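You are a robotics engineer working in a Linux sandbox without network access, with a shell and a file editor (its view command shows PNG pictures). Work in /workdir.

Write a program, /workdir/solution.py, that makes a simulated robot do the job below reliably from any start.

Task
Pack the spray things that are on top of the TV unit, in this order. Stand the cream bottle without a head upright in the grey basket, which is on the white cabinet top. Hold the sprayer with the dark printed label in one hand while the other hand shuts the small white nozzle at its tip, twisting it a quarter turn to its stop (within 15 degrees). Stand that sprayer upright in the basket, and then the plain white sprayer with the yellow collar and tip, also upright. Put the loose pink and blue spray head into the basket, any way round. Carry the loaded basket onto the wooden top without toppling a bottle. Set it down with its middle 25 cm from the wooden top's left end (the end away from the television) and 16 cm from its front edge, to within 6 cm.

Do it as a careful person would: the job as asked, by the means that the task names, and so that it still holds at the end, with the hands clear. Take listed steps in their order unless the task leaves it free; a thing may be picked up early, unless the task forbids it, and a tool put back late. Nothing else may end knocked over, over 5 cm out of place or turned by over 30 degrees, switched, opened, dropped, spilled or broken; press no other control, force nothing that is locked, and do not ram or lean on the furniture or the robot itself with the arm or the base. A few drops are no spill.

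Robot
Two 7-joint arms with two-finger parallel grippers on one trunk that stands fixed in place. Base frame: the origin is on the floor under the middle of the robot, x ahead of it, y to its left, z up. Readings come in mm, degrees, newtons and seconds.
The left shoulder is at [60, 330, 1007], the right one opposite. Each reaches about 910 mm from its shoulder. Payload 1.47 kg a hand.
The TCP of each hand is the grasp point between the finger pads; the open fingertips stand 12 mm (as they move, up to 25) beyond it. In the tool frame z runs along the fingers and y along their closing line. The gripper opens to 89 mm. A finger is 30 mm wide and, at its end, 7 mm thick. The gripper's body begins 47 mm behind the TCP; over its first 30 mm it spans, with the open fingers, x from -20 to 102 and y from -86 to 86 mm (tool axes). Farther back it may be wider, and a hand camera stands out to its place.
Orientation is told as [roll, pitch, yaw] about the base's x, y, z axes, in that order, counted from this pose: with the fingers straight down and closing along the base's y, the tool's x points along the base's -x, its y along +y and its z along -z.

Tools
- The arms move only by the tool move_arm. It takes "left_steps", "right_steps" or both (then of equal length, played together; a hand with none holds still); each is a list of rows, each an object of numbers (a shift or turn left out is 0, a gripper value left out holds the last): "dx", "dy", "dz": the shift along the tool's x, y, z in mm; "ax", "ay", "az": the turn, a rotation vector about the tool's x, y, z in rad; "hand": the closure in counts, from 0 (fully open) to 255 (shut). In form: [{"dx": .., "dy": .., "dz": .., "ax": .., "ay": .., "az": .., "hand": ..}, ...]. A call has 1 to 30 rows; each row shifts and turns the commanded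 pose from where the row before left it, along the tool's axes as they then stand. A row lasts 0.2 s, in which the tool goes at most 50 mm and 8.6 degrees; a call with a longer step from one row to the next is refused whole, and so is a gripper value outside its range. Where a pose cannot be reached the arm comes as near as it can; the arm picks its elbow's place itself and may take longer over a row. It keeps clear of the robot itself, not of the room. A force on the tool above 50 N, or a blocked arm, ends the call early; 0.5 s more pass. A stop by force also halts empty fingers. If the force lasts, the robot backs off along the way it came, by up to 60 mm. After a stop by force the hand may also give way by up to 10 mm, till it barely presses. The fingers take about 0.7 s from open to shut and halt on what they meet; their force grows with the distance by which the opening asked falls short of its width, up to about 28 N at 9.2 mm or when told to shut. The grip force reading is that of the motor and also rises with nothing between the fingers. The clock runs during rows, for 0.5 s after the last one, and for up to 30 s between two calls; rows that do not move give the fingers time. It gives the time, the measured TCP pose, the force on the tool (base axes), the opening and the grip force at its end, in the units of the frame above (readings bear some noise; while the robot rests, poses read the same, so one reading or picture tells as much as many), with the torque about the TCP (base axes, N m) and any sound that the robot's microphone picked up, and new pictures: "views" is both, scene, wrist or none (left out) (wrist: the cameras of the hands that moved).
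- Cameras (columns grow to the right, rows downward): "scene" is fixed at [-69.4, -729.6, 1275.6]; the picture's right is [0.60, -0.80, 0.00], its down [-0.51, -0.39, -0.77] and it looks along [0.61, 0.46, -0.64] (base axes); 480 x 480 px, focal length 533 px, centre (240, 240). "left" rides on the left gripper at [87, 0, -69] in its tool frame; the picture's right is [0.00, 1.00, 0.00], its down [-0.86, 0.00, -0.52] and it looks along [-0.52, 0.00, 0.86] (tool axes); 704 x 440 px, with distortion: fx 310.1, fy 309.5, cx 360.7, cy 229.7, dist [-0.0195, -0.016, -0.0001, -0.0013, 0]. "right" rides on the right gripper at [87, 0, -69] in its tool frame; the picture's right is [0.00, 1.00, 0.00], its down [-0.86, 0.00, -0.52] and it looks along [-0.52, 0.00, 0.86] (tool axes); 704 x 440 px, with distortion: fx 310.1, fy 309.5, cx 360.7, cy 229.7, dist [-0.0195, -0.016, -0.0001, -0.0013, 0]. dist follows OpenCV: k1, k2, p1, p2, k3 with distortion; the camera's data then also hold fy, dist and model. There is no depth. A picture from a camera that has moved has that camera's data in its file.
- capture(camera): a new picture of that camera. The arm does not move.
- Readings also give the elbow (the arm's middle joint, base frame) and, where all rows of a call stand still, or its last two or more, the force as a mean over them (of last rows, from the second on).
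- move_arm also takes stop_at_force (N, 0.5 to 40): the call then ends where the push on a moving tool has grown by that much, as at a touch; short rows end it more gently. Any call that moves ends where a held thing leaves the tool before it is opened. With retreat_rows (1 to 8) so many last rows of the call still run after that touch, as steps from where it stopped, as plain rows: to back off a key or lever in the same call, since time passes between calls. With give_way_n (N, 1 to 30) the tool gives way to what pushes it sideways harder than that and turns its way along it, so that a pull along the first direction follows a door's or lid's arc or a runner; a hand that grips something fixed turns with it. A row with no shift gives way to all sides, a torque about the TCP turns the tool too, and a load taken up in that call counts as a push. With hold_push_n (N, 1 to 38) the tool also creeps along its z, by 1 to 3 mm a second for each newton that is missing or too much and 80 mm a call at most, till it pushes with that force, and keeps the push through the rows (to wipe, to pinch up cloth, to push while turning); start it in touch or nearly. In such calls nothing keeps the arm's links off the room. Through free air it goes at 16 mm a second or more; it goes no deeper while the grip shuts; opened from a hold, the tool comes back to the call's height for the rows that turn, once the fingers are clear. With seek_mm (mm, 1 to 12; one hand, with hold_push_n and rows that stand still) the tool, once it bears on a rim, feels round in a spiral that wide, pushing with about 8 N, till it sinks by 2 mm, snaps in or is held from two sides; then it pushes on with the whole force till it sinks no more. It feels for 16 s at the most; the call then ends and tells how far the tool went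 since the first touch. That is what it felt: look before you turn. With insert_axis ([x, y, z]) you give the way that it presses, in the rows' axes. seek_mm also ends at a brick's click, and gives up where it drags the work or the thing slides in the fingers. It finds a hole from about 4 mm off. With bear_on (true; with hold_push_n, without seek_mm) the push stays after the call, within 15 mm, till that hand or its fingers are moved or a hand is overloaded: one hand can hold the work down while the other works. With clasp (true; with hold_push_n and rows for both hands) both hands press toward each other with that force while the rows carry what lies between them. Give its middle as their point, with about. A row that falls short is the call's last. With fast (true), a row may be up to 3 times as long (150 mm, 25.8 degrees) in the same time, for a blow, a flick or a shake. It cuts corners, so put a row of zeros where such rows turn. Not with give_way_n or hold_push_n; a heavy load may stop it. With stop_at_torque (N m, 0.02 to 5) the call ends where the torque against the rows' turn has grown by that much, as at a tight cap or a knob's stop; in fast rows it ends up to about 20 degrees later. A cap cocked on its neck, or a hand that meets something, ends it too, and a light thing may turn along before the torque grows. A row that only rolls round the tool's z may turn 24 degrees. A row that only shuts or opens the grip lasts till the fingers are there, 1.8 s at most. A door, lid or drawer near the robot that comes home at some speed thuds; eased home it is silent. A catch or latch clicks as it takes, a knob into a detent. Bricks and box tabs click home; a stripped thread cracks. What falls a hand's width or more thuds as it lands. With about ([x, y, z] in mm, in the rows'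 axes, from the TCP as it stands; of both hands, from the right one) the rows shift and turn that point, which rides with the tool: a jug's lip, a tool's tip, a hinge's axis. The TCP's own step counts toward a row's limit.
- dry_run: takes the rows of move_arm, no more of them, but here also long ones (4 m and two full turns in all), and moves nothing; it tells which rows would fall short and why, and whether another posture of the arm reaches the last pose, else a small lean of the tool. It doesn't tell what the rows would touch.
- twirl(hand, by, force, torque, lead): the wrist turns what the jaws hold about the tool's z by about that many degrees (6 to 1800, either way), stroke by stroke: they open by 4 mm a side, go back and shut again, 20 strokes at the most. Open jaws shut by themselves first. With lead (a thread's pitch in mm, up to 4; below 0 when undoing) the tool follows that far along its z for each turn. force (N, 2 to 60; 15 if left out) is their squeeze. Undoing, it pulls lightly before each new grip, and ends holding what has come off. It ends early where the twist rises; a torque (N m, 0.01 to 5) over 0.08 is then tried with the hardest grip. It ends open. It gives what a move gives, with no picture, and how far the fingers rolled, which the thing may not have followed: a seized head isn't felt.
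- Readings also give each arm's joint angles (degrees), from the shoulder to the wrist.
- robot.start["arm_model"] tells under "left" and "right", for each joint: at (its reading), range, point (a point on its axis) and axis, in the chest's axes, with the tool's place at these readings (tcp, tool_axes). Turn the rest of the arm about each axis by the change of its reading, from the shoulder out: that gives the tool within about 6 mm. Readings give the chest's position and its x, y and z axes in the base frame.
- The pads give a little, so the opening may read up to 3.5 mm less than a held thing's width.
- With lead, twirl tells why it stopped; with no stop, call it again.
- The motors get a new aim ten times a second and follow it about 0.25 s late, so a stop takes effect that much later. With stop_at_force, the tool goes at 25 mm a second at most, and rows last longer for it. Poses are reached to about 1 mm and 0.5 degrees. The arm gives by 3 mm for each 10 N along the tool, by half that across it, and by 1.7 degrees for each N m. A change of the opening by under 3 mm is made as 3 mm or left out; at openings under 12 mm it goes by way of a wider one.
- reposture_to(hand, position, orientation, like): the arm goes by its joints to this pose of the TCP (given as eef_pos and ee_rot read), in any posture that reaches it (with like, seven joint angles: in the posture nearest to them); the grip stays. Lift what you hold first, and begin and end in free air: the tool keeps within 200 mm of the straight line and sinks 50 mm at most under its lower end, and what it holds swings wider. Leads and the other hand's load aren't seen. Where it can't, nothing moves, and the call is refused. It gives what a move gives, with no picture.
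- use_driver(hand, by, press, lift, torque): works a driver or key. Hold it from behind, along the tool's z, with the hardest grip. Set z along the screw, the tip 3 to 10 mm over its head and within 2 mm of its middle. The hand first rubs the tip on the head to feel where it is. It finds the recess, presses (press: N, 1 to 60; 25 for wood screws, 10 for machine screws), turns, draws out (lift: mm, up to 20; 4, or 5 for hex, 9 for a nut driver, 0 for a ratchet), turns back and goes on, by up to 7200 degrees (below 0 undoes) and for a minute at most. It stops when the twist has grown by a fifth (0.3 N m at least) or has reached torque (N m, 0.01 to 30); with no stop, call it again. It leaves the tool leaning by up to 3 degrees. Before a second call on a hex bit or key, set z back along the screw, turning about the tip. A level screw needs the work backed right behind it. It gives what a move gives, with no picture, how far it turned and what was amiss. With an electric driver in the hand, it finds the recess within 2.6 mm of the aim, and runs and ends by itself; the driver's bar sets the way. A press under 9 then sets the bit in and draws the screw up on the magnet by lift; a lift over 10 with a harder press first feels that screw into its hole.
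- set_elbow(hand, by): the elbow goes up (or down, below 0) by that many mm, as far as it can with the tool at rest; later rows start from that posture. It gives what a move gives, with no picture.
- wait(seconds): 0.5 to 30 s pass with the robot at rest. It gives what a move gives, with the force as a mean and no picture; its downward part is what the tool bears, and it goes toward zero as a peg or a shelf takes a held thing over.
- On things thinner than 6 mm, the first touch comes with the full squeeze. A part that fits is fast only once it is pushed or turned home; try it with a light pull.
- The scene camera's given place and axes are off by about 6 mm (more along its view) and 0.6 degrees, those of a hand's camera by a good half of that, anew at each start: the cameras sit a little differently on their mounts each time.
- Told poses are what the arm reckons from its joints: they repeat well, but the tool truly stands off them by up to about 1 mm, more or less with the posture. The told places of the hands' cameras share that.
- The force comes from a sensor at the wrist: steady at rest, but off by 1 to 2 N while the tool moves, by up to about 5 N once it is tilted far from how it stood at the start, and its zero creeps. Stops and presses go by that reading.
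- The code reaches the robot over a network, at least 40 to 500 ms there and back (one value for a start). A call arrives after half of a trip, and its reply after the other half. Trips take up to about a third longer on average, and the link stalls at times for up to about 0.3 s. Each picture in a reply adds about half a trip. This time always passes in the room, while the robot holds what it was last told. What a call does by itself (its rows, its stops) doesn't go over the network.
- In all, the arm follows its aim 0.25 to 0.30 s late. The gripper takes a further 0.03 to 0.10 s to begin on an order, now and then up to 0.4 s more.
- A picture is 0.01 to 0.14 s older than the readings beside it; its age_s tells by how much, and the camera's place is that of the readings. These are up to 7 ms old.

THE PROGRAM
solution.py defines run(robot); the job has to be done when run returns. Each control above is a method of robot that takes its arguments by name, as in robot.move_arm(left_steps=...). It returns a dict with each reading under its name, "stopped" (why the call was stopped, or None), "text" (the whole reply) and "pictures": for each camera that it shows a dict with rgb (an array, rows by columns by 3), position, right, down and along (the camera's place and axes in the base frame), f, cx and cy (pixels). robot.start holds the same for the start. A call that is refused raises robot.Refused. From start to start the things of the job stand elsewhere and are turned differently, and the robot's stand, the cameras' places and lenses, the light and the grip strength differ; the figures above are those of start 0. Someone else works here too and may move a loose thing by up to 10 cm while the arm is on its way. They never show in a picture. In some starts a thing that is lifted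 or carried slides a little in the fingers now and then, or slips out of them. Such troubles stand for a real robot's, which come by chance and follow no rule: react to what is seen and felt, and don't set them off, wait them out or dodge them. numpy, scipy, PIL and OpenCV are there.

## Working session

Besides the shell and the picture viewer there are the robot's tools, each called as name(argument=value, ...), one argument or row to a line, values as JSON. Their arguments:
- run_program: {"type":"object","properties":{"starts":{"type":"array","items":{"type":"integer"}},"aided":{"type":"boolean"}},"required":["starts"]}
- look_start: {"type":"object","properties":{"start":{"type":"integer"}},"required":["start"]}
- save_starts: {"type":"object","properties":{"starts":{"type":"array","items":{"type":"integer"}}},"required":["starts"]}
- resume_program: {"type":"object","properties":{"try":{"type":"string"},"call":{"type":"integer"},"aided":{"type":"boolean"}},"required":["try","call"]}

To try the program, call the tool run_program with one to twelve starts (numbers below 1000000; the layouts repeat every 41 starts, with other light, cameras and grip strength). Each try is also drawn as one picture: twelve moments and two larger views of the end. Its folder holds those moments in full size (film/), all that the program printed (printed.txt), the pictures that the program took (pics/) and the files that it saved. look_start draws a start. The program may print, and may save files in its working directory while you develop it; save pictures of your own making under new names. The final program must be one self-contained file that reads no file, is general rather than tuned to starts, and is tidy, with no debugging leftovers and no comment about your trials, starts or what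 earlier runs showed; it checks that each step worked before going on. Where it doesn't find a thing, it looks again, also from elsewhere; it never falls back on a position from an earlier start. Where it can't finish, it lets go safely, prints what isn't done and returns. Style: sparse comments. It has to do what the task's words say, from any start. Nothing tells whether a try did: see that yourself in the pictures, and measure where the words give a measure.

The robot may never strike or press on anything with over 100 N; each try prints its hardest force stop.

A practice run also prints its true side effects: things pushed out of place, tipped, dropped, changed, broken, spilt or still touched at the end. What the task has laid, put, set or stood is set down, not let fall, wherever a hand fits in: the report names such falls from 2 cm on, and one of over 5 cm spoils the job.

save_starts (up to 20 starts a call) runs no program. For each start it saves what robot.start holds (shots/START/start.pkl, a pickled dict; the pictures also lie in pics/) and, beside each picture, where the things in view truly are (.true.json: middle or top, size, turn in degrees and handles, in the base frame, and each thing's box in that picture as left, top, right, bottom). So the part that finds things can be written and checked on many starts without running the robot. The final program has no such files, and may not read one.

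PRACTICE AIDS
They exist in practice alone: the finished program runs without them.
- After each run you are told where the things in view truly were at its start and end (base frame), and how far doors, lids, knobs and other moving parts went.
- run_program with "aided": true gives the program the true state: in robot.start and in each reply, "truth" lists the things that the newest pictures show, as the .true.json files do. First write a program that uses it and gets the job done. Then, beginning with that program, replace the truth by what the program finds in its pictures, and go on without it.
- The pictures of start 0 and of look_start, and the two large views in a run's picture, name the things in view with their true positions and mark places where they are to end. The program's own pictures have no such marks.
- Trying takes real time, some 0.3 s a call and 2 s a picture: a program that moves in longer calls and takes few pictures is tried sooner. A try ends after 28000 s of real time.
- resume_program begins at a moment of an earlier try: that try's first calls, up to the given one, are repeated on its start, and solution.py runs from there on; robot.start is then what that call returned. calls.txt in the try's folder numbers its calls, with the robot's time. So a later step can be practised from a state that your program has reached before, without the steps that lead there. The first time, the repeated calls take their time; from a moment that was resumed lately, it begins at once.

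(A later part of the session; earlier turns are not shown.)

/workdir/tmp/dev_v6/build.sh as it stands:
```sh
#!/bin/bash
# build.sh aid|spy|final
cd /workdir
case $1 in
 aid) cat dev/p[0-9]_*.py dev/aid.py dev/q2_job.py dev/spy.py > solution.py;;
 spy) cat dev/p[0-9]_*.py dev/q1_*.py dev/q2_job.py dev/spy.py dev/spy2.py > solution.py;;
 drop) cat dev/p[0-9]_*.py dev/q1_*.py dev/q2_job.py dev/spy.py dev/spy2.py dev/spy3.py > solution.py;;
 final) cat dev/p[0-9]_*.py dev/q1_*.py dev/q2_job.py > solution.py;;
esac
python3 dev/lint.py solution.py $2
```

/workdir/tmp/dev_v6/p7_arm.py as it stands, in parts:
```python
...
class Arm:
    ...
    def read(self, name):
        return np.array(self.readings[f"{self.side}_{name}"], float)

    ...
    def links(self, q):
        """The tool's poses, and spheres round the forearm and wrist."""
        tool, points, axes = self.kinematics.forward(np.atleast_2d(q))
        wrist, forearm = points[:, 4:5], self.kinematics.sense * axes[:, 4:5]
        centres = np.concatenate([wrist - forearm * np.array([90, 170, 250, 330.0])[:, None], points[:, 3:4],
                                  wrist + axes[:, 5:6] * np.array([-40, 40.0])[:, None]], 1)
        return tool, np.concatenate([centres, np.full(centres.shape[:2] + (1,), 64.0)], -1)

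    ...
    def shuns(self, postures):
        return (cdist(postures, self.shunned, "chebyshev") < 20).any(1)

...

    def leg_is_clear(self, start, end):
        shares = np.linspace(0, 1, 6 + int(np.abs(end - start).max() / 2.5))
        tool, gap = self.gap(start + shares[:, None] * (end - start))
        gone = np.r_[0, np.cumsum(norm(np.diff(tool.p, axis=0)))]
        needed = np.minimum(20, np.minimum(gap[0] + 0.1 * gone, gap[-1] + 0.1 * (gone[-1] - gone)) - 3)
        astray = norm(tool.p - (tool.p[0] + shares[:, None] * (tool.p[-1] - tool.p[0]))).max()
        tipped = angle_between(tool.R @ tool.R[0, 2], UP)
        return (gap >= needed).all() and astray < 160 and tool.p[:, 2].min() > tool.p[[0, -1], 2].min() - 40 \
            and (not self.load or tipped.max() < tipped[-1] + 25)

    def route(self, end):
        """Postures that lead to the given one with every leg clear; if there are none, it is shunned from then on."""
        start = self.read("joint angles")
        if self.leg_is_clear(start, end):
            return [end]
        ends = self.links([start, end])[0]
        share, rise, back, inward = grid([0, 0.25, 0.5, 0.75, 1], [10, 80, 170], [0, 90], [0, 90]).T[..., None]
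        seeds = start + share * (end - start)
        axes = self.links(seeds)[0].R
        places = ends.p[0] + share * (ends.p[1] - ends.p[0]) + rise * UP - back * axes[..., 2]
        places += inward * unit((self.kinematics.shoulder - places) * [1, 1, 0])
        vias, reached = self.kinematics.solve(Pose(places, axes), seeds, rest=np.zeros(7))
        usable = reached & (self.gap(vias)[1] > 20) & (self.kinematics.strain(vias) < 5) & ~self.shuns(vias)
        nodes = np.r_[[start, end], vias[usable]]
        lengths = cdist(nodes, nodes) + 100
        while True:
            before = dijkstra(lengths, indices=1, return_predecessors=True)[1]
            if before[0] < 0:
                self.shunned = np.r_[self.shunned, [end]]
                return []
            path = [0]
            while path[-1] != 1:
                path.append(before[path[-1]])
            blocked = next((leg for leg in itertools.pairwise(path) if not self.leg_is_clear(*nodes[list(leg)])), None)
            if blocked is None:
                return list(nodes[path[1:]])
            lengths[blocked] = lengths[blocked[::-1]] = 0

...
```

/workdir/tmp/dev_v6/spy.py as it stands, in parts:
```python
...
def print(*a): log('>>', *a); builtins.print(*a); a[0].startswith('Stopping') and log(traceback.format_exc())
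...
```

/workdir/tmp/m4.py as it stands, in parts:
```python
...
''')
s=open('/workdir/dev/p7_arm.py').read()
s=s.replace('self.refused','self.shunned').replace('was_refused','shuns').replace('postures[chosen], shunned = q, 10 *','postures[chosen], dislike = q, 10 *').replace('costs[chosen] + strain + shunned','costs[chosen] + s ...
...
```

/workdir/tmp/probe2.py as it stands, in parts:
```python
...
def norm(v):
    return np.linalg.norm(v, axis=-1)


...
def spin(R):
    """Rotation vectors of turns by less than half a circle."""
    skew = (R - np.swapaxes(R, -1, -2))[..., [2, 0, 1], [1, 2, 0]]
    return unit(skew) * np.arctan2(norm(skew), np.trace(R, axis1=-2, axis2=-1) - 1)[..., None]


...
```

```bash
cd /workdir; python3 - <<'EOF'
p='dev/p7_arm.py'; s=open(p).read()
def sub(a,b):
    global s
    assert s.count(a)==1,a
    s=s.replace(a,b)
sub('''    def leg_is_clear(self, start, end):
        shares''','''    def divided(self, start, end):
        """Postures along a leg, in short steps: over a wide turn of the tool the arm may stray from its way."""
        tool = self.links(np.linspace(start, end, 13))[0]
        swept = np.degrees(norm(spin((tool[:-1].inverse @ tool[1:]).R))).sum()
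        return np.linspace(start, end, 2 + int(swept / 100))[1:]

    def leg_is_clear(self, start, end):
        if self.shuns(self.divided(start, end)[:-1]).any():
            return False
        shares''')
sub('''            return [end]
''','''            return list(self.divided(start, end))
''')
sub('''                return list(nodes[path[1:]])
''','''                return [q for leg in itertools.pairwise(nodes[path]) for q in self.divided(*leg)]
''')
open(p,'w').write(s)
EOF
dev/build.sh final -u; cat dev/all.sh; grep -n "route(\|leg_is_clear(" dev/*.py | grep -v "^dev/x"; time dev/all.sh dev/fake.py $(seq 0 39) 2>&1 | cut -c1-150 | sort -n
```

```text
no such attribute: set()
long lines: []
#!/bin/bash
# usage: all.sh script args... ; splits the args over two processes
export OMP_NUM_THREADS=1 OPENBLAS_NUM_THREADS=1; s=$1; shift; a=(); b=(); k=0
for x in "$@"; do if ((k++%2)); then b+=($x); else a+=($x); fi; done
python3 $s "${a[@]}" > /workdir/tmp/fa.txt 2>&1 & python3 $s "${b[@]}" > /workdir/tmp/fb.txt 2>&1; wait; cat /workdir/tmp/fa.txt /workdir/tmp/fb.txt | uniq -c | sed 's/^ *1 //'
dev/p7_arm.py:118:    def leg_is_clear(self, start, end):
dev/p7_arm.py:130:    def route(self, end):
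dev/p7_arm.py:133:        if self.leg_is_clear(start, end):
dev/p7_arm.py:153:            blocked = next((leg for leg in itertools.pairwise(path) if not self.leg_is_clear(*nodes[list(leg)])), None)
dev/p7_arm.py:165:            route = self.route(posture)
dev/q1_lookout.py:176:            if cost < np.inf and helper.route(posture):
0 ok bas l c7.0 -37,117>-72|bas r c7.0 19,-120>-72|bas l c7.3 -52,117>0|bas r c7.3 4,-120>0|bas l c3.9 -61,117>0|bas r c3.9 22,-117>0 legs 42 sim 381 
Setback: the basket was in the way of the pink and blue spray head.
Setback: the basket was in the way of the pink and blue spray head.
Setback: the basket was in the way of the pink and blue spray head.
Setback: the basket was in the way of the pink and blue spray head.
Setback: the basket was in the way of the pink and blue spray head.
Setback: the basket was in the way of the pink and blue spray head.
Setback: the basket was in the way of the pink and blue spray head.
Setback: the basket was in the way of the pink and blue spray head.
Setback: the basket was in the way of the pink and blue spray head.
1 ok bas l c2.2 -68,-117>-157|bas r c2.2 22,117>-157|bas l c4.2 52,-117>180|bas r c4.2 -22,117>180 legs 37 sim 314 cpu 33
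2 ok bas l c1.6 52,-117>180|bas r c1.6 -22,117>180|bas l c3.4 68,-117>180|bas r c3.4 -22,117>180 legs 35 sim 304 cpu 30
3 ok bas l c4.7 61,-117>180|bas r c4.7 -7,117>180 legs 32 sim 255 cpu 20
4 ok bas l c5.3 162,3>105|bas r c5.3 -159,-6>105 legs 33 sim 257 cpu 22
5 ok pin r c4.1|bas l c12.7 -61,-120>-105|bas r c12.7 159,0>-105 legs 35 sim 263 cpu 19
6 ok bas l c5.6 52,-119>180|bas r c5.6 -22,117>180 legs 32 sim 253 cpu 23
7 ok bas l c5.5 -1,-117>-109|bas r c5.5 159,6>-109|pin r c9.4|bas l c8.3 -162,-3>-75|bas r c8.3 159,6>-75 legs 45 sim 360 cpu 31
8 ok bas l c5.6 -49,120>0|bas r c5.6 22,-117>0 legs 30 sim 248 cpu 24
9 ok bas l c4.0 -61,117>0|bas r c4.0 22,-117>0 legs 36 sim 269 cpu 25
10 ok bas l c2.2 159,-6>89|bas r c2.2 -159,-6>89|pin l c6.5|bas l c5.8 162,-3>105|bas r c5.8 -159,-6>105 legs 40 sim 322 cpu 27
11 ok bas l c6.2 -64,120>0|bas r c6.2 22,-117>0 legs 31 sim 251 cpu 19
12 ok bas l c3.7 -61,117>0|bas r c3.7 22,-117>0 legs 29 sim 250 cpu 26
13 ok bas l c1.6 -68,117>-15|bas r c1.6 14,-117>-15|bas l c4.9 -61,117>0|bas r c4.9 14,-117>0 legs 36 sim 311 cpu 29
14 ok pin l c5.6|bas l c4.6 61,-117>180|bas r c4.6 22,117>180 legs 33 sim 258 cpu 22
15 ok bas l c5.7 -49,120>0|bas r c5.7 22,-117>0 legs 33 sim 256 cpu 23
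16 ok bas l c9.3 -46,-117>-105|bas r c9.3 159,0>-105 legs 32 sim 255 cpu 21
17 ok bas l c1.8 68,117>-3|bas r c1.8 -22,-117>-3|bas l c3.9 -52,117>0|bas r c3.9 22,-117>0 legs 35 sim 304 cpu 28
18 ok pin l c4.0|bas l c3.6 61,-117>180|bas r c3.6 -22,117>180 legs 33 sim 259 cpu 20
19 ok bas l c3.8 68,-117>180|bas r c3.8 7,117>180 legs 31 sim 252 cpu 20
20 ok bas l c9.3 -46,-117>-105|bas r c9.3 159,0>-105 legs 36 sim 266 cpu 19
21 ok bas l c9.8 162,3>89|bas r c9.8 -22,117>89|bas l c11.3 61,120>75|bas r c11.3 -159,-6>75 legs 34 sim 305 cpu 44
22 ok bas l c4.0 -52,117>0|bas r c4.0 22,-117>0 legs 33 sim 258 cpu 20
23 ok pin r c6.8|bas l c4.4 -68,117>0|bas r c4.4 -7,-117>0 legs 31 sim 251 cpu 18
24 ok bas l c2.5 -159,6>-90|bas r c2.5 159,6>-90 legs 34 sim 260 cpu 18
25 ok bas l c4.5 -61,117>0|bas r c4.5 7,-117>0 legs 32 sim 257 cpu 21
26 ok bas l c8.9 -49,120>0|bas r c8.9 -1,-117>0 legs 32 sim 259 cpu 19
27 ok bas l c4.4 162,-3>89|bas r c4.4 -159,-6>89 legs 32 sim 254 cpu 16
28 ok bas l c1.0 68,-117>149|bas r c1.0 -22,117>149|bas l c9.8 161,0>105|bas r c9.8 -37,117>105 legs 41 sim 325 cpu 21
29 ok bas l c4.3 -61,117>0|bas r c4.3 22,-117>0 legs 33 sim 257 cpu 20
30 ok bas l c8.3 46,117>75|bas r c8.3 -159,-6>75 legs 31 sim 251 cpu 16
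31 ok bas l c4.1 -52,117>0|bas r c4.1 14,-117>0 legs 30 sim 249 cpu 18
32 ok bas l c5.4 22,117>97|bas r c5.4 -159,-6>97|pin r c8.6|bas l c12.0 61,120>89|bas r c12.0 -159,-6>89 legs 40 sim 345 cpu 34
33 ok pin l c6.4|bas l c10.3 -26,120>89|bas r c10.3 -159,-6>89|bas l c4.1 162,-3>89|bas r c4.1 -159,-6>89 legs 38 sim 317 cpu 23
34 ok bas l c8.3 -22,-117>-89|bas r c8.3 159,6>-89|bas l c8.8 -31,-117>-105|bas r c8.8 159,6>-105 legs 39 sim 327 cpu 22
35 ok bas l c5.3 -162,-3>-75|bas r c5.3 159,6>-75 legs 31 sim 251 cpu 21
36 ok bas l c2.7 -159,6>-90|bas r c2.7 159,6>-90 legs 33 sim 258 cpu 15
37 ok bas l c4.9 -61,117>0|bas r c4.9 -1,-117>0 legs 39 sim 276 cpu 14
38 ok pin r c4.2|bas l c9.3 -46,-117>-105|bas r c9.3 159,0>-105 legs 36 sim 266 cpu 15
39 ok bas l c5.7 49,-120>180|bas r c5.7 -22,117>180 legs 30 sim 246 cpu 18
real	7m56.287s
user	15m0.957s
sys	0m21.062s
```

```bash
cd /workdir; cp -r dev tmp/dev_v7; cp solution.py tmp/solution_v7.py; md5sum solution.py
```

```text
a67fa19b013185ea3ff12e481deafc7a  solution.py
```

run_program(
  starts=[3079,3075,3080,3088,3089,3091],
)

```text
start 3079: the program ran to its end; ended at 362 s after 165 calls; force stops 0; side effects: none; picture: runs/048_start3079/film.png
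truly, at the start (base frame, mm): spray bottle middle [471.0, -172.0, 519.0], turned 93.0 degrees; grey basket top [485.0, 117.0, 423.0], turned 90.0 degrees; garden sprayer middle [448.0, -320.0, 519.0], turned -90.0 degrees; triggerless white spray head nozzle middle [448.0, -271.0, 645.0], turned to 90.0 degrees (shut 0.0, open 90.0); triggerless sprayer middle [448.0, -490.0, 519.0], turned -90.0 degrees; pink and blue spray head middle [679.0, -131.0, 470.0], turned 6.0 degrees; basket middle [485.0, 117.0, 473.0], turned 90.0 degrees; wooden tv unit top top [560.0, -340.0, 442.0], turned -90.0 degrees; triggerless white spray head middle [448.0, -316.0, 550.0], turned -90.0 degrees; triggerless yellow-tipped spray head nozzle middle [448.0, -441.0, 645.0], turned to 90.0 degrees (shut 0.0, open 90.0); ceiling light switch middle [703.0, 82.0, 625.0], turned to 6.0 degrees (shut -6.0, open 6.0); wall lights switch middle [703.0, 51.0, 625.0], turned to 6.0 degrees (shut -6.0, open 6.0); tv light switch middle [703.0, 20.0, 625.0], turned to 6.0 degrees (shut -6.0, open 6.0); triggerless yellow-tipped spray head middle [448.0, -486.0, 550.0], turned -90.0 degrees
truly, at the end (base frame, mm): spray bottle middle [586.0, -290.0, 522.0], turned 135.0 degrees; grey basket top [552.0, -307.0, 445.0], turned 105.0 degrees; garden sprayer middle [487.0, -238.0, 522.0], turned -103.0 degrees; triggerless white spray head nozzle middle [498.0, -190.0, 648.0], turned to 0.0 degrees (shut 0.0, open 90.0); triggerless sprayer middle [536.0, -401.0, 522.0], turned -2.0 degrees; pink and blue spray head middle [638.0, -306.0, 490.0], turned 160.0 degrees; basket middle [552.0, -307.0, 495.0], turned 105.0 degrees; wooden tv unit top top [560.0, -340.0, 442.0], turned -90.0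 degrees; triggerless yellow-tipped spray head nozzle middle [487.0, -399.0, 648.0], turned to 90.0 degrees (shut 0.0, open 90.0); triggerless yellow-tipped spray head middle [532.0, -401.0, 553.0], turned -2.0 degrees; triggerless white spray head middle [488.0, -234.0, 553.0], turned -103.0 degrees
truly, parts that move: triggerless white spray head nozzle turns from 0 (shut) to 90 (open) degrees: 90 at the start, -0 to 90 on the way, 0 at the end; triggerless yellow-tipped spray head nozzle turns from 0 (shut) to 90 (open) degrees: 90 at the start, 90 to 90 on the way, 90 at the end; ceiling light switch turns from -6 (shut) to 6 (open) degrees: 6 at the start, 6 to 6 on the way, 6 at the end; wall lights switch turns from -6 (shut) to 6 (open) degrees: 6 at the start, 6 to 6 on the way, 6 at the end; tv light switch turns from -6 (shut) to 6 (open) degrees: 6 at the start, 6 to 6 on the way, 6 at the end; pink and blue spray head trigger turns from 0 (shut) to 20 (open) degrees: -0 at the start, -0 to -0 on the way, -0 at the end; pink and blue spray head nozzle turns from 0 (shut) to 90 (open) degrees: 90 at the start, 90 to 90 on the way, 90 at the end
All done.

start 3075: the program ran to its end; ended at 587 s after 260 calls; force stops 0; side effects: none; picture: runs/048_start3075/film.png
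truly, at the start (base frame, mm): spray bottle middle [485.0, -193.0, 519.0], turned 3.0 degrees; grey basket top [522.0, 168.0, 423.0], turned 3.0 degrees; garden sprayer middle [550.0, -411.0, 519.0], turned -90.0 degrees; triggerless white spray head nozzle middle [550.0, -363.0, 645.0], turned to 90.0 degrees (shut 0.0, open 90.0); triggerless sprayer middle [550.0, -581.0, 519.0], turned -90.0 degrees; pink and blue spray head middle [687.0, 63.0, 442.0], turned -29.0 degrees; basket middle [522.0, 168.0, 473.0], turned 3.0 degrees; wooden tv unit top top [610.0, -340.0, 442.0], turned -90.0 degrees; triggerless white spray head middle [550.0, -407.0, 550.0], turned -90.0 degrees; tv light switch middle [753.0, 20.0, 625.0], turned to 6.0 degrees (shut -6.0, open 6.0); wall lights switch middle [753.0, 51.0, 625.0], turned to 6.0 degrees (shut -6.0, open 6.0); ceiling light switch middle [753.0, 82.0, 625.0], turned to 6.0 degrees (shut -6.0, open 6.0); triggerless yellow-tipped spray head nozzle middle [550.0, -533.0, 645.0], turned to 90.0 degrees (shut 0.0, open 90.0); pink and blue spray head nozzle middle [609.0, 13.0, 432.0], turned to 90.0 degrees (shut 0.0, open 90.0); pink and blue spray head trigger middle [640.0, 29.0, 436.0], turned to -0.0 degrees (shut 0.0, open 20.0)
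truly, at the end (base frame, mm): spray bottle middle [667.0, -352.0, 522.0], turned 11.0 degrees; grey basket top [584.0, -309.0, 445.0], turned 1.0 degrees; garden sprayer middle [580.0, -269.0, 522.0], turned -122.0 degrees; triggerless white spray head nozzle middle [606.0, -228.0, 648.0], turned to 0.0 degrees (shut 0.0, open 90.0); triggerless sprayer middle [494.0, -356.0, 522.0], turned -3.0 degrees; pink and blue spray head middle [471.0, -272.0, 538.0], turned -139.0 degrees; basket middle [584.0, -309.0, 495.0], turned 1.0 degrees; wooden tv unit top top [610.0, -340.0, 442.0], turned -90.0 degrees; triggerless yellow-tipped spray head nozzle middle [446.0, -353.0, 648.0], turned to 90.0 degrees (shut 0.0, open 90.0); triggerless yellow-tipped spray head middle [490.0, -355.0, 553.0], turned -3.0 degrees; triggerless white spray head middle [582.0, -266.0, 553.0], turned -122.0 degrees; pink and blue spray head trigger middle [493.0, -253.0, 488.0], turned to -0.0 degrees (shut 0.0, open 20.0)
truly, parts that move: triggerless white spray head nozzle turns from 0 (shut) to 90 (open) degrees: 90 at the start, -0 to 90 on the way, 0 at the end; tv light switch turns from -6 (shut) to 6 (open) degrees: 6 at the start, 6 to 6 on the way, 6 at the end; wall lights switch turns from -6 (shut) to 6 (open) degrees: 6 at the start, 6 to 6 on the way, 6 at the end; ceiling light switch turns from -6 (shut) to 6 (open) degrees: 6 at the start, 6 to 6 on the way, 6 at the end; triggerless yellow-tipped spray head nozzle turns from 0 (shut) to 90 (open) degrees: 90 at the start, 90 to 90 on the way, 90 at the end; pink and blue spray head nozzle turns from 0 (shut) to 90 (open) degrees: 90 at the start, 90 to 90 on the way, 90 at the end; pink and blue spray head trigger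 turns from 0 (shut) to 20 (open) degrees: -0 at the start, -0 to -0 on the way, -0 at the end; right white drawer slides from 0 (shut) to 260 (open) mm: 0 at the start, 0 to 0 on the way, 0 at the end
Setback: the basket was in the way of the pink and blue spray head.
Setback: the pink and blue spray head slipped out of the right hand.
Setback: the hand did not close well on the pink and blue spray head.
Setback: the place for the pink and blue spray head has changed.
All done.

start 3080: the program ran to its end; ended at 381 s after 190 calls; force stops 0; side effects: none; picture: runs/048_start3080/film.png
truly, at the start (base frame, mm): spray bottle middle [534.0, -203.0, 519.0], turned -2.0 degrees; grey basket top [570.0, 61.0, 423.0], turned -90.0 degrees; garden sprayer middle [550.0, -327.0, 519.0], turned -90.0 degrees; triggerless white spray head nozzle middle [550.0, -278.0, 645.0], turned to 90.0 degrees (shut 0.0, open 90.0); triggerless sprayer middle [550.0, -497.0, 519.0], turned -90.0 degrees; pink and blue spray head middle [719.0, -49.0, 513.0], turned 77.0 degrees; basket middle [570.0, 61.0, 473.0], turned -90.0 degrees; wooden tv unit top top [610.0, -390.0, 442.0], turned -90.0 degrees; triggerless yellow-tipped spray head nozzle middle [550.0, -448.0, 645.0], turned to 90.0 degrees (shut 0.0, open 90.0); triggerless white spray head middle [550.0, -323.0, 550.0], turned -90.0 degrees; triggerless yellow-tipped spray head middle [550.0, -493.0, 550.0], turned -90.0 degrees; wall lights switch middle [753.0, 2.0, 625.0], turned to 6.0 degrees (shut -6.0, open 6.0); ceiling light switch middle [753.0, 33.0, 625.0], turned to 6.0 degrees (shut -6.0, open 6.0); tv light switch middle [753.0, -30.0, 625.0], turned to 6.0 degrees (shut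 -6.0, open 6.0); pink and blue spray head trigger middle [712.0, -77.0, 463.0], turned to -0.0 degrees (shut 0.0, open 20.0)
truly, at the end (base frame, mm): spray bottle middle [581.0, -317.0, 522.0], turned 156.0 degrees; grey basket top [584.0, -356.0, 445.0], turned 0.0 degrees; garden sprayer middle [497.0, -402.0, 522.0], turned -29.0 degrees; triggerless white spray head nozzle middle [455.0, -378.0, 648.0], turned to 0.0 degrees (shut 0.0, open 90.0); triggerless sprayer middle [670.0, -396.0, 522.0], turned 61.0 degrees; pink and blue spray head middle [666.0, -291.0, 538.0], turned 121.0 degrees; basket middle [584.0, -356.0, 495.0], turned 0.0 degrees; wooden tv unit top top [610.0, -390.0, 442.0], turned -90.0 degrees; triggerless white spray head middle [494.0, -400.0, 553.0], turned -29.0 degrees; triggerless yellow-tipped spray head nozzle middle [646.0, -439.0, 648.0], turned to 90.0 degrees (shut 0.0, open 90.0); triggerless yellow-tipped spray head middle [668.0, -400.0, 553.0], turned 61.0 degrees
truly, parts that move: triggerless white spray head nozzle turns from 0 (shut) to 90 (open) degrees: 90 at the start, -0 to 90 on the way, 0 at the end; triggerless yellow-tipped spray head nozzle turns from 0 (shut) to 90 (open) degrees: 90 at the start, 90 to 90 on the way, 90 at the end; wall lights switch turns from -6 (shut) to 6 (open) degrees: 6 at the start, 6 to 6 on the way, 6 at the end; ceiling light switch turns from -6 (shut) to 6 (open) degrees: 6 at the start, 6 to 6 on the way, 6 at the end; tv light switch turns from -6 (shut) to 6 (open) degrees: 6 at the start, 6 to 6 on the way, 6 at the end; pink and blue spray head trigger turns from 0 (shut) to 20 (open) degrees: -0 at the start, -0 to -0 on the way, -0 at the end; pink and blue spray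 head nozzle turns from 0 (shut) to 90 (open) degrees: 90 at the start, 90 to 90 on the way, 90 at the end; left white drawer slides from 0 (shut) to 260 (open) mm: 0 at the start, 0 to 0 on the way, 0 at the end
Setback: the way to the basket is not clear.
All done.

start 3088: the simulator could not run this start; take another

start 3089: the program ran to its end; ended at 440 s after 216 calls; force stops 0; side effects: none; picture: runs/048_start3089/film.png
truly, at the start (base frame, mm): spray bottle middle [524.0, -105.0, 519.0], turned 95.0 degrees; grey basket top [531.0, 120.0, 423.0], turned -169.0 degrees; garden sprayer middle [484.0, -320.0, 519.0], turned -90.0 degrees; triggerless white spray head nozzle middle [484.0, -271.0, 645.0], turned to 90.0 degrees (shut 0.0, open 90.0); triggerless sprayer middle [484.0, -490.0, 519.0], turned -90.0 degrees; pink and blue spray head middle [692.0, -17.0, 496.0], turned 77.0 degrees; basket middle [531.0, 120.0, 473.0], turned -169.0 degrees; wooden tv unit top top [610.0, -340.0, 442.0], turned -90.0 degrees; ceiling light switch middle [753.0, 82.0, 625.0], turned to 6.0 degrees (shut -6.0, open 6.0); wall lights switch middle [753.0, 51.0, 625.0], turned to 6.0 degrees (shut -6.0, open 6.0); tv light switch middle [753.0, 20.0, 625.0], turned to 6.0 degrees (shut -6.0, open 6.0); triggerless white spray head middle [484.0, -316.0, 550.0], turned -90.0 degrees; triggerless yellow-tipped spray head nozzle middle [484.0, -441.0, 645.0], turned to 90.0 degrees (shut 0.0, open 90.0); triggerless yellow-tipped spray head middle [484.0, -486.0, 550.0], turned -90.0 degrees; pink and blue spray head trigger middle [649.0, -40.0, 465.0], turned to -0.0 degrees (shut 0.0, open 20.0); pink and blue spray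 head nozzle middle [623.0, -58.0, 450.0], turned to 90.0 degrees (shut 0.0, open 90.0)
truly, at the end (base frame, mm): spray bottle middle [671.0, -346.0, 522.0], turned 119.0 degrees; grey basket top [588.0, -307.0, 445.0], turned -179.0 degrees; garden sprayer middle [586.0, -267.0, 522.0], turned -130.0 degrees; triggerless white spray head nozzle middle [617.0, -229.0, 648.0], turned to 0.0 degrees (shut 0.0, open 90.0); triggerless sprayer middle [502.0, -350.0, 522.0], turned -26.0 degrees; pink and blue spray head middle [516.0, -250.0, 538.0], turned -30.0 degrees; basket middle [588.0, -307.0, 495.0], turned -179.0 degrees; wooden tv unit top top [610.0, -340.0, 442.0], turned -90.0 degrees; triggerless yellow-tipped spray head nozzle middle [458.0, -329.0, 648.0], turned to 90.0 degrees (shut 0.0, open 90.0); triggerless yellow-tipped spray head middle [499.0, -349.0, 553.0], turned -26.0 degrees; triggerless white spray head middle [588.0, -264.0, 553.0], turned -130.0 degrees; pink and blue spray head trigger middle [491.0, -236.0, 488.0], turned to -0.0 degrees (shut 0.0, open 20.0)
truly, parts that move: triggerless white spray head nozzle turns from 0 (shut) to 90 (open) degrees: 90 at the start, -0 to 90 on the way, 0 at the end; ceiling light switch turns from -6 (shut) to 6 (open) degrees: 6 at the start, 6 to 6 on the way, 6 at the end; wall lights switch turns from -6 (shut) to 6 (open) degrees: 6 at the start, 6 to 6 on the way, 6 at the end; tv light switch turns from -6 (shut) to 6 (open) degrees: 6 at the start, 6 to 6 on the way, 6 at the end; triggerless yellow-tipped spray head nozzle turns from 0 (shut) to 90 (open) degrees: 90 at the start, 90 to 90 on the way, 90 at the end; pink and blue spray head trigger turns from 0 (shut) to 20 (open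) degrees: -0 at the start, -0 to -0 on the way, -0 at the end; pink and blue spray head nozzle turns from 0 (shut) to 90 (open) degrees: 90 at the start, 90 to 90 on the way, 90 at the end; right white drawer slides from 0 (shut) to 260 (open) mm: 0 at the start, 0 to 0 on the way, 0 at the end
Setback: the place for the pink and blue spray head has changed.
All done.

start 3091: the program ran to its end; ended at 484 s after 218 calls; force stops 0; side effects: none; picture: runs/048_start3091/film.png
truly, at the start (base frame, mm): spray bottle middle [550.0, -115.0, 519.0], turned -90.0 degrees; grey basket top [570.0, 110.0, 423.0], turned -90.0 degrees; garden sprayer middle [550.0, -265.0, 519.0], turned -90.0 degrees; triggerless white spray head nozzle middle [550.0, -217.0, 645.0], turned to 90.0 degrees (shut 0.0, open 90.0); triggerless sprayer middle [550.0, -435.0, 519.0], turned -90.0 degrees; pink and blue spray head middle [731.0, -83.0, 455.0], turned 2.0 degrees; basket middle [570.0, 110.0, 473.0], turned -90.0 degrees; wooden tv unit top top [610.0, -340.0, 442.0], turned -90.0 degrees; ceiling light switch middle [753.0, 82.0, 625.0], turned to 6.0 degrees (shut -6.0, open 6.0); wall lights switch middle [753.0, 51.0, 625.0], turned to 6.0 degrees (shut -6.0, open 6.0); tv light switch middle [753.0, 20.0, 625.0], turned to 6.0 degrees (shut -6.0, open 6.0); triggerless yellow-tipped spray head nozzle middle [550.0, -387.0, 645.0], turned to 90.0 degrees (shut 0.0, open 90.0); triggerless white spray head middle [550.0, -261.0, 550.0], turned -90.0 degrees; triggerless yellow-tipped spray head middle [550.0, -431.0, 550.0], turned -90.0 degrees
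truly, at the end (base frame, mm): spray bottle middle [635.0, -313.0, 522.0], turned -62.0 degrees; grey basket top [596.0, -306.0, 445.0], turned -104.0 degrees; garden sprayer middle [576.0, -209.0, 522.0], turned -135.0 degrees; triggerless white spray head nozzle middle [610.0, -175.0, 648.0], turned to 0.0 degrees (shut 0.0, open 90.0); triggerless sprayer middle [534.0, -379.0, 522.0], turned -43.0 degrees; pink and blue spray head middle [603.0, -379.0, 538.0], turned 131.0 degrees; basket middle [596.0, -306.0, 495.0], turned -104.0 degrees; wooden tv unit top top [610.0, -340.0, 442.0], turned -90.0 degrees; triggerless yellow-tipped spray head nozzle middle [498.0, -346.0, 648.0], turned to 90.0 degrees (shut 0.0, open 90.0); triggerless yellow-tipped spray head middle [531.0, -376.0, 553.0], turned -43.0 degrees; triggerless white spray head middle [578.0, -207.0, 553.0], turned -135.0 degrees; pink and blue spray head trigger middle [623.0, -402.0, 488.0], turned to -0.0 degrees (shut 0.0, open 20.0)
truly, parts that move: triggerless white spray head nozzle turns from 0 (shut) to 90 (open) degrees: 90 at the start, -0 to 90 on the way, 0 at the end; ceiling light switch turns from -6 (shut) to 6 (open) degrees: 6 at the start, 6 to 6 on the way, 6 at the end; wall lights switch turns from -6 (shut) to 6 (open) degrees: 6 at the start, 6 to 6 on the way, 6 at the end; tv light switch turns from -6 (shut) to 6 (open) degrees: 6 at the start, 6 to 6 on the way, 6 at the end; triggerless yellow-tipped spray head nozzle turns from 0 (shut) to 90 (open) degrees: 90 at the start, 90 to 90 on the way, 90 at the end; pink and blue spray head trigger turns from 0 (shut) to 20 (open) degrees: -0 at the start, -0 to -0 on the way, -0 at the end; pink and blue spray head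 nozzle turns from 0 (shut) to 90 (open) degrees: 90 at the start, 90 to 90 on the way, 90 at the end; left white drawer slides from 0 (shut) to 260 (open) mm: 0 at the start, 0 to 0 on the way, 0 at the end
Setback: the basket was in the way of the pink and blue spray head.
Setback: the way to the pink and blue spray head is not clear.
Setback: the way to the basket is not clear.
All done.
```

```bash
cd /workdir; python3 - <<'EOF'
import glob
from PIL import Image
a=sorted(f for f in glob.glob('runs/048_start3079/pics/*.png'))[-4:]
print(a)
W=Image.new('RGB',(1408,880))
for i,f in enumerate(a): W.paste(Image.open(f),(704*(i%2),440*(i//2)))
W.resize((1126,704)).save('tmp/m.png')
EOF
```

```text
['runs/048_start3079/pics/175_right.png', 'runs/048_start3079/pics/178_right.png', 'runs/048_start3079/pics/192_left.png', 'runs/048_start3079/pics/195_left.png']
```

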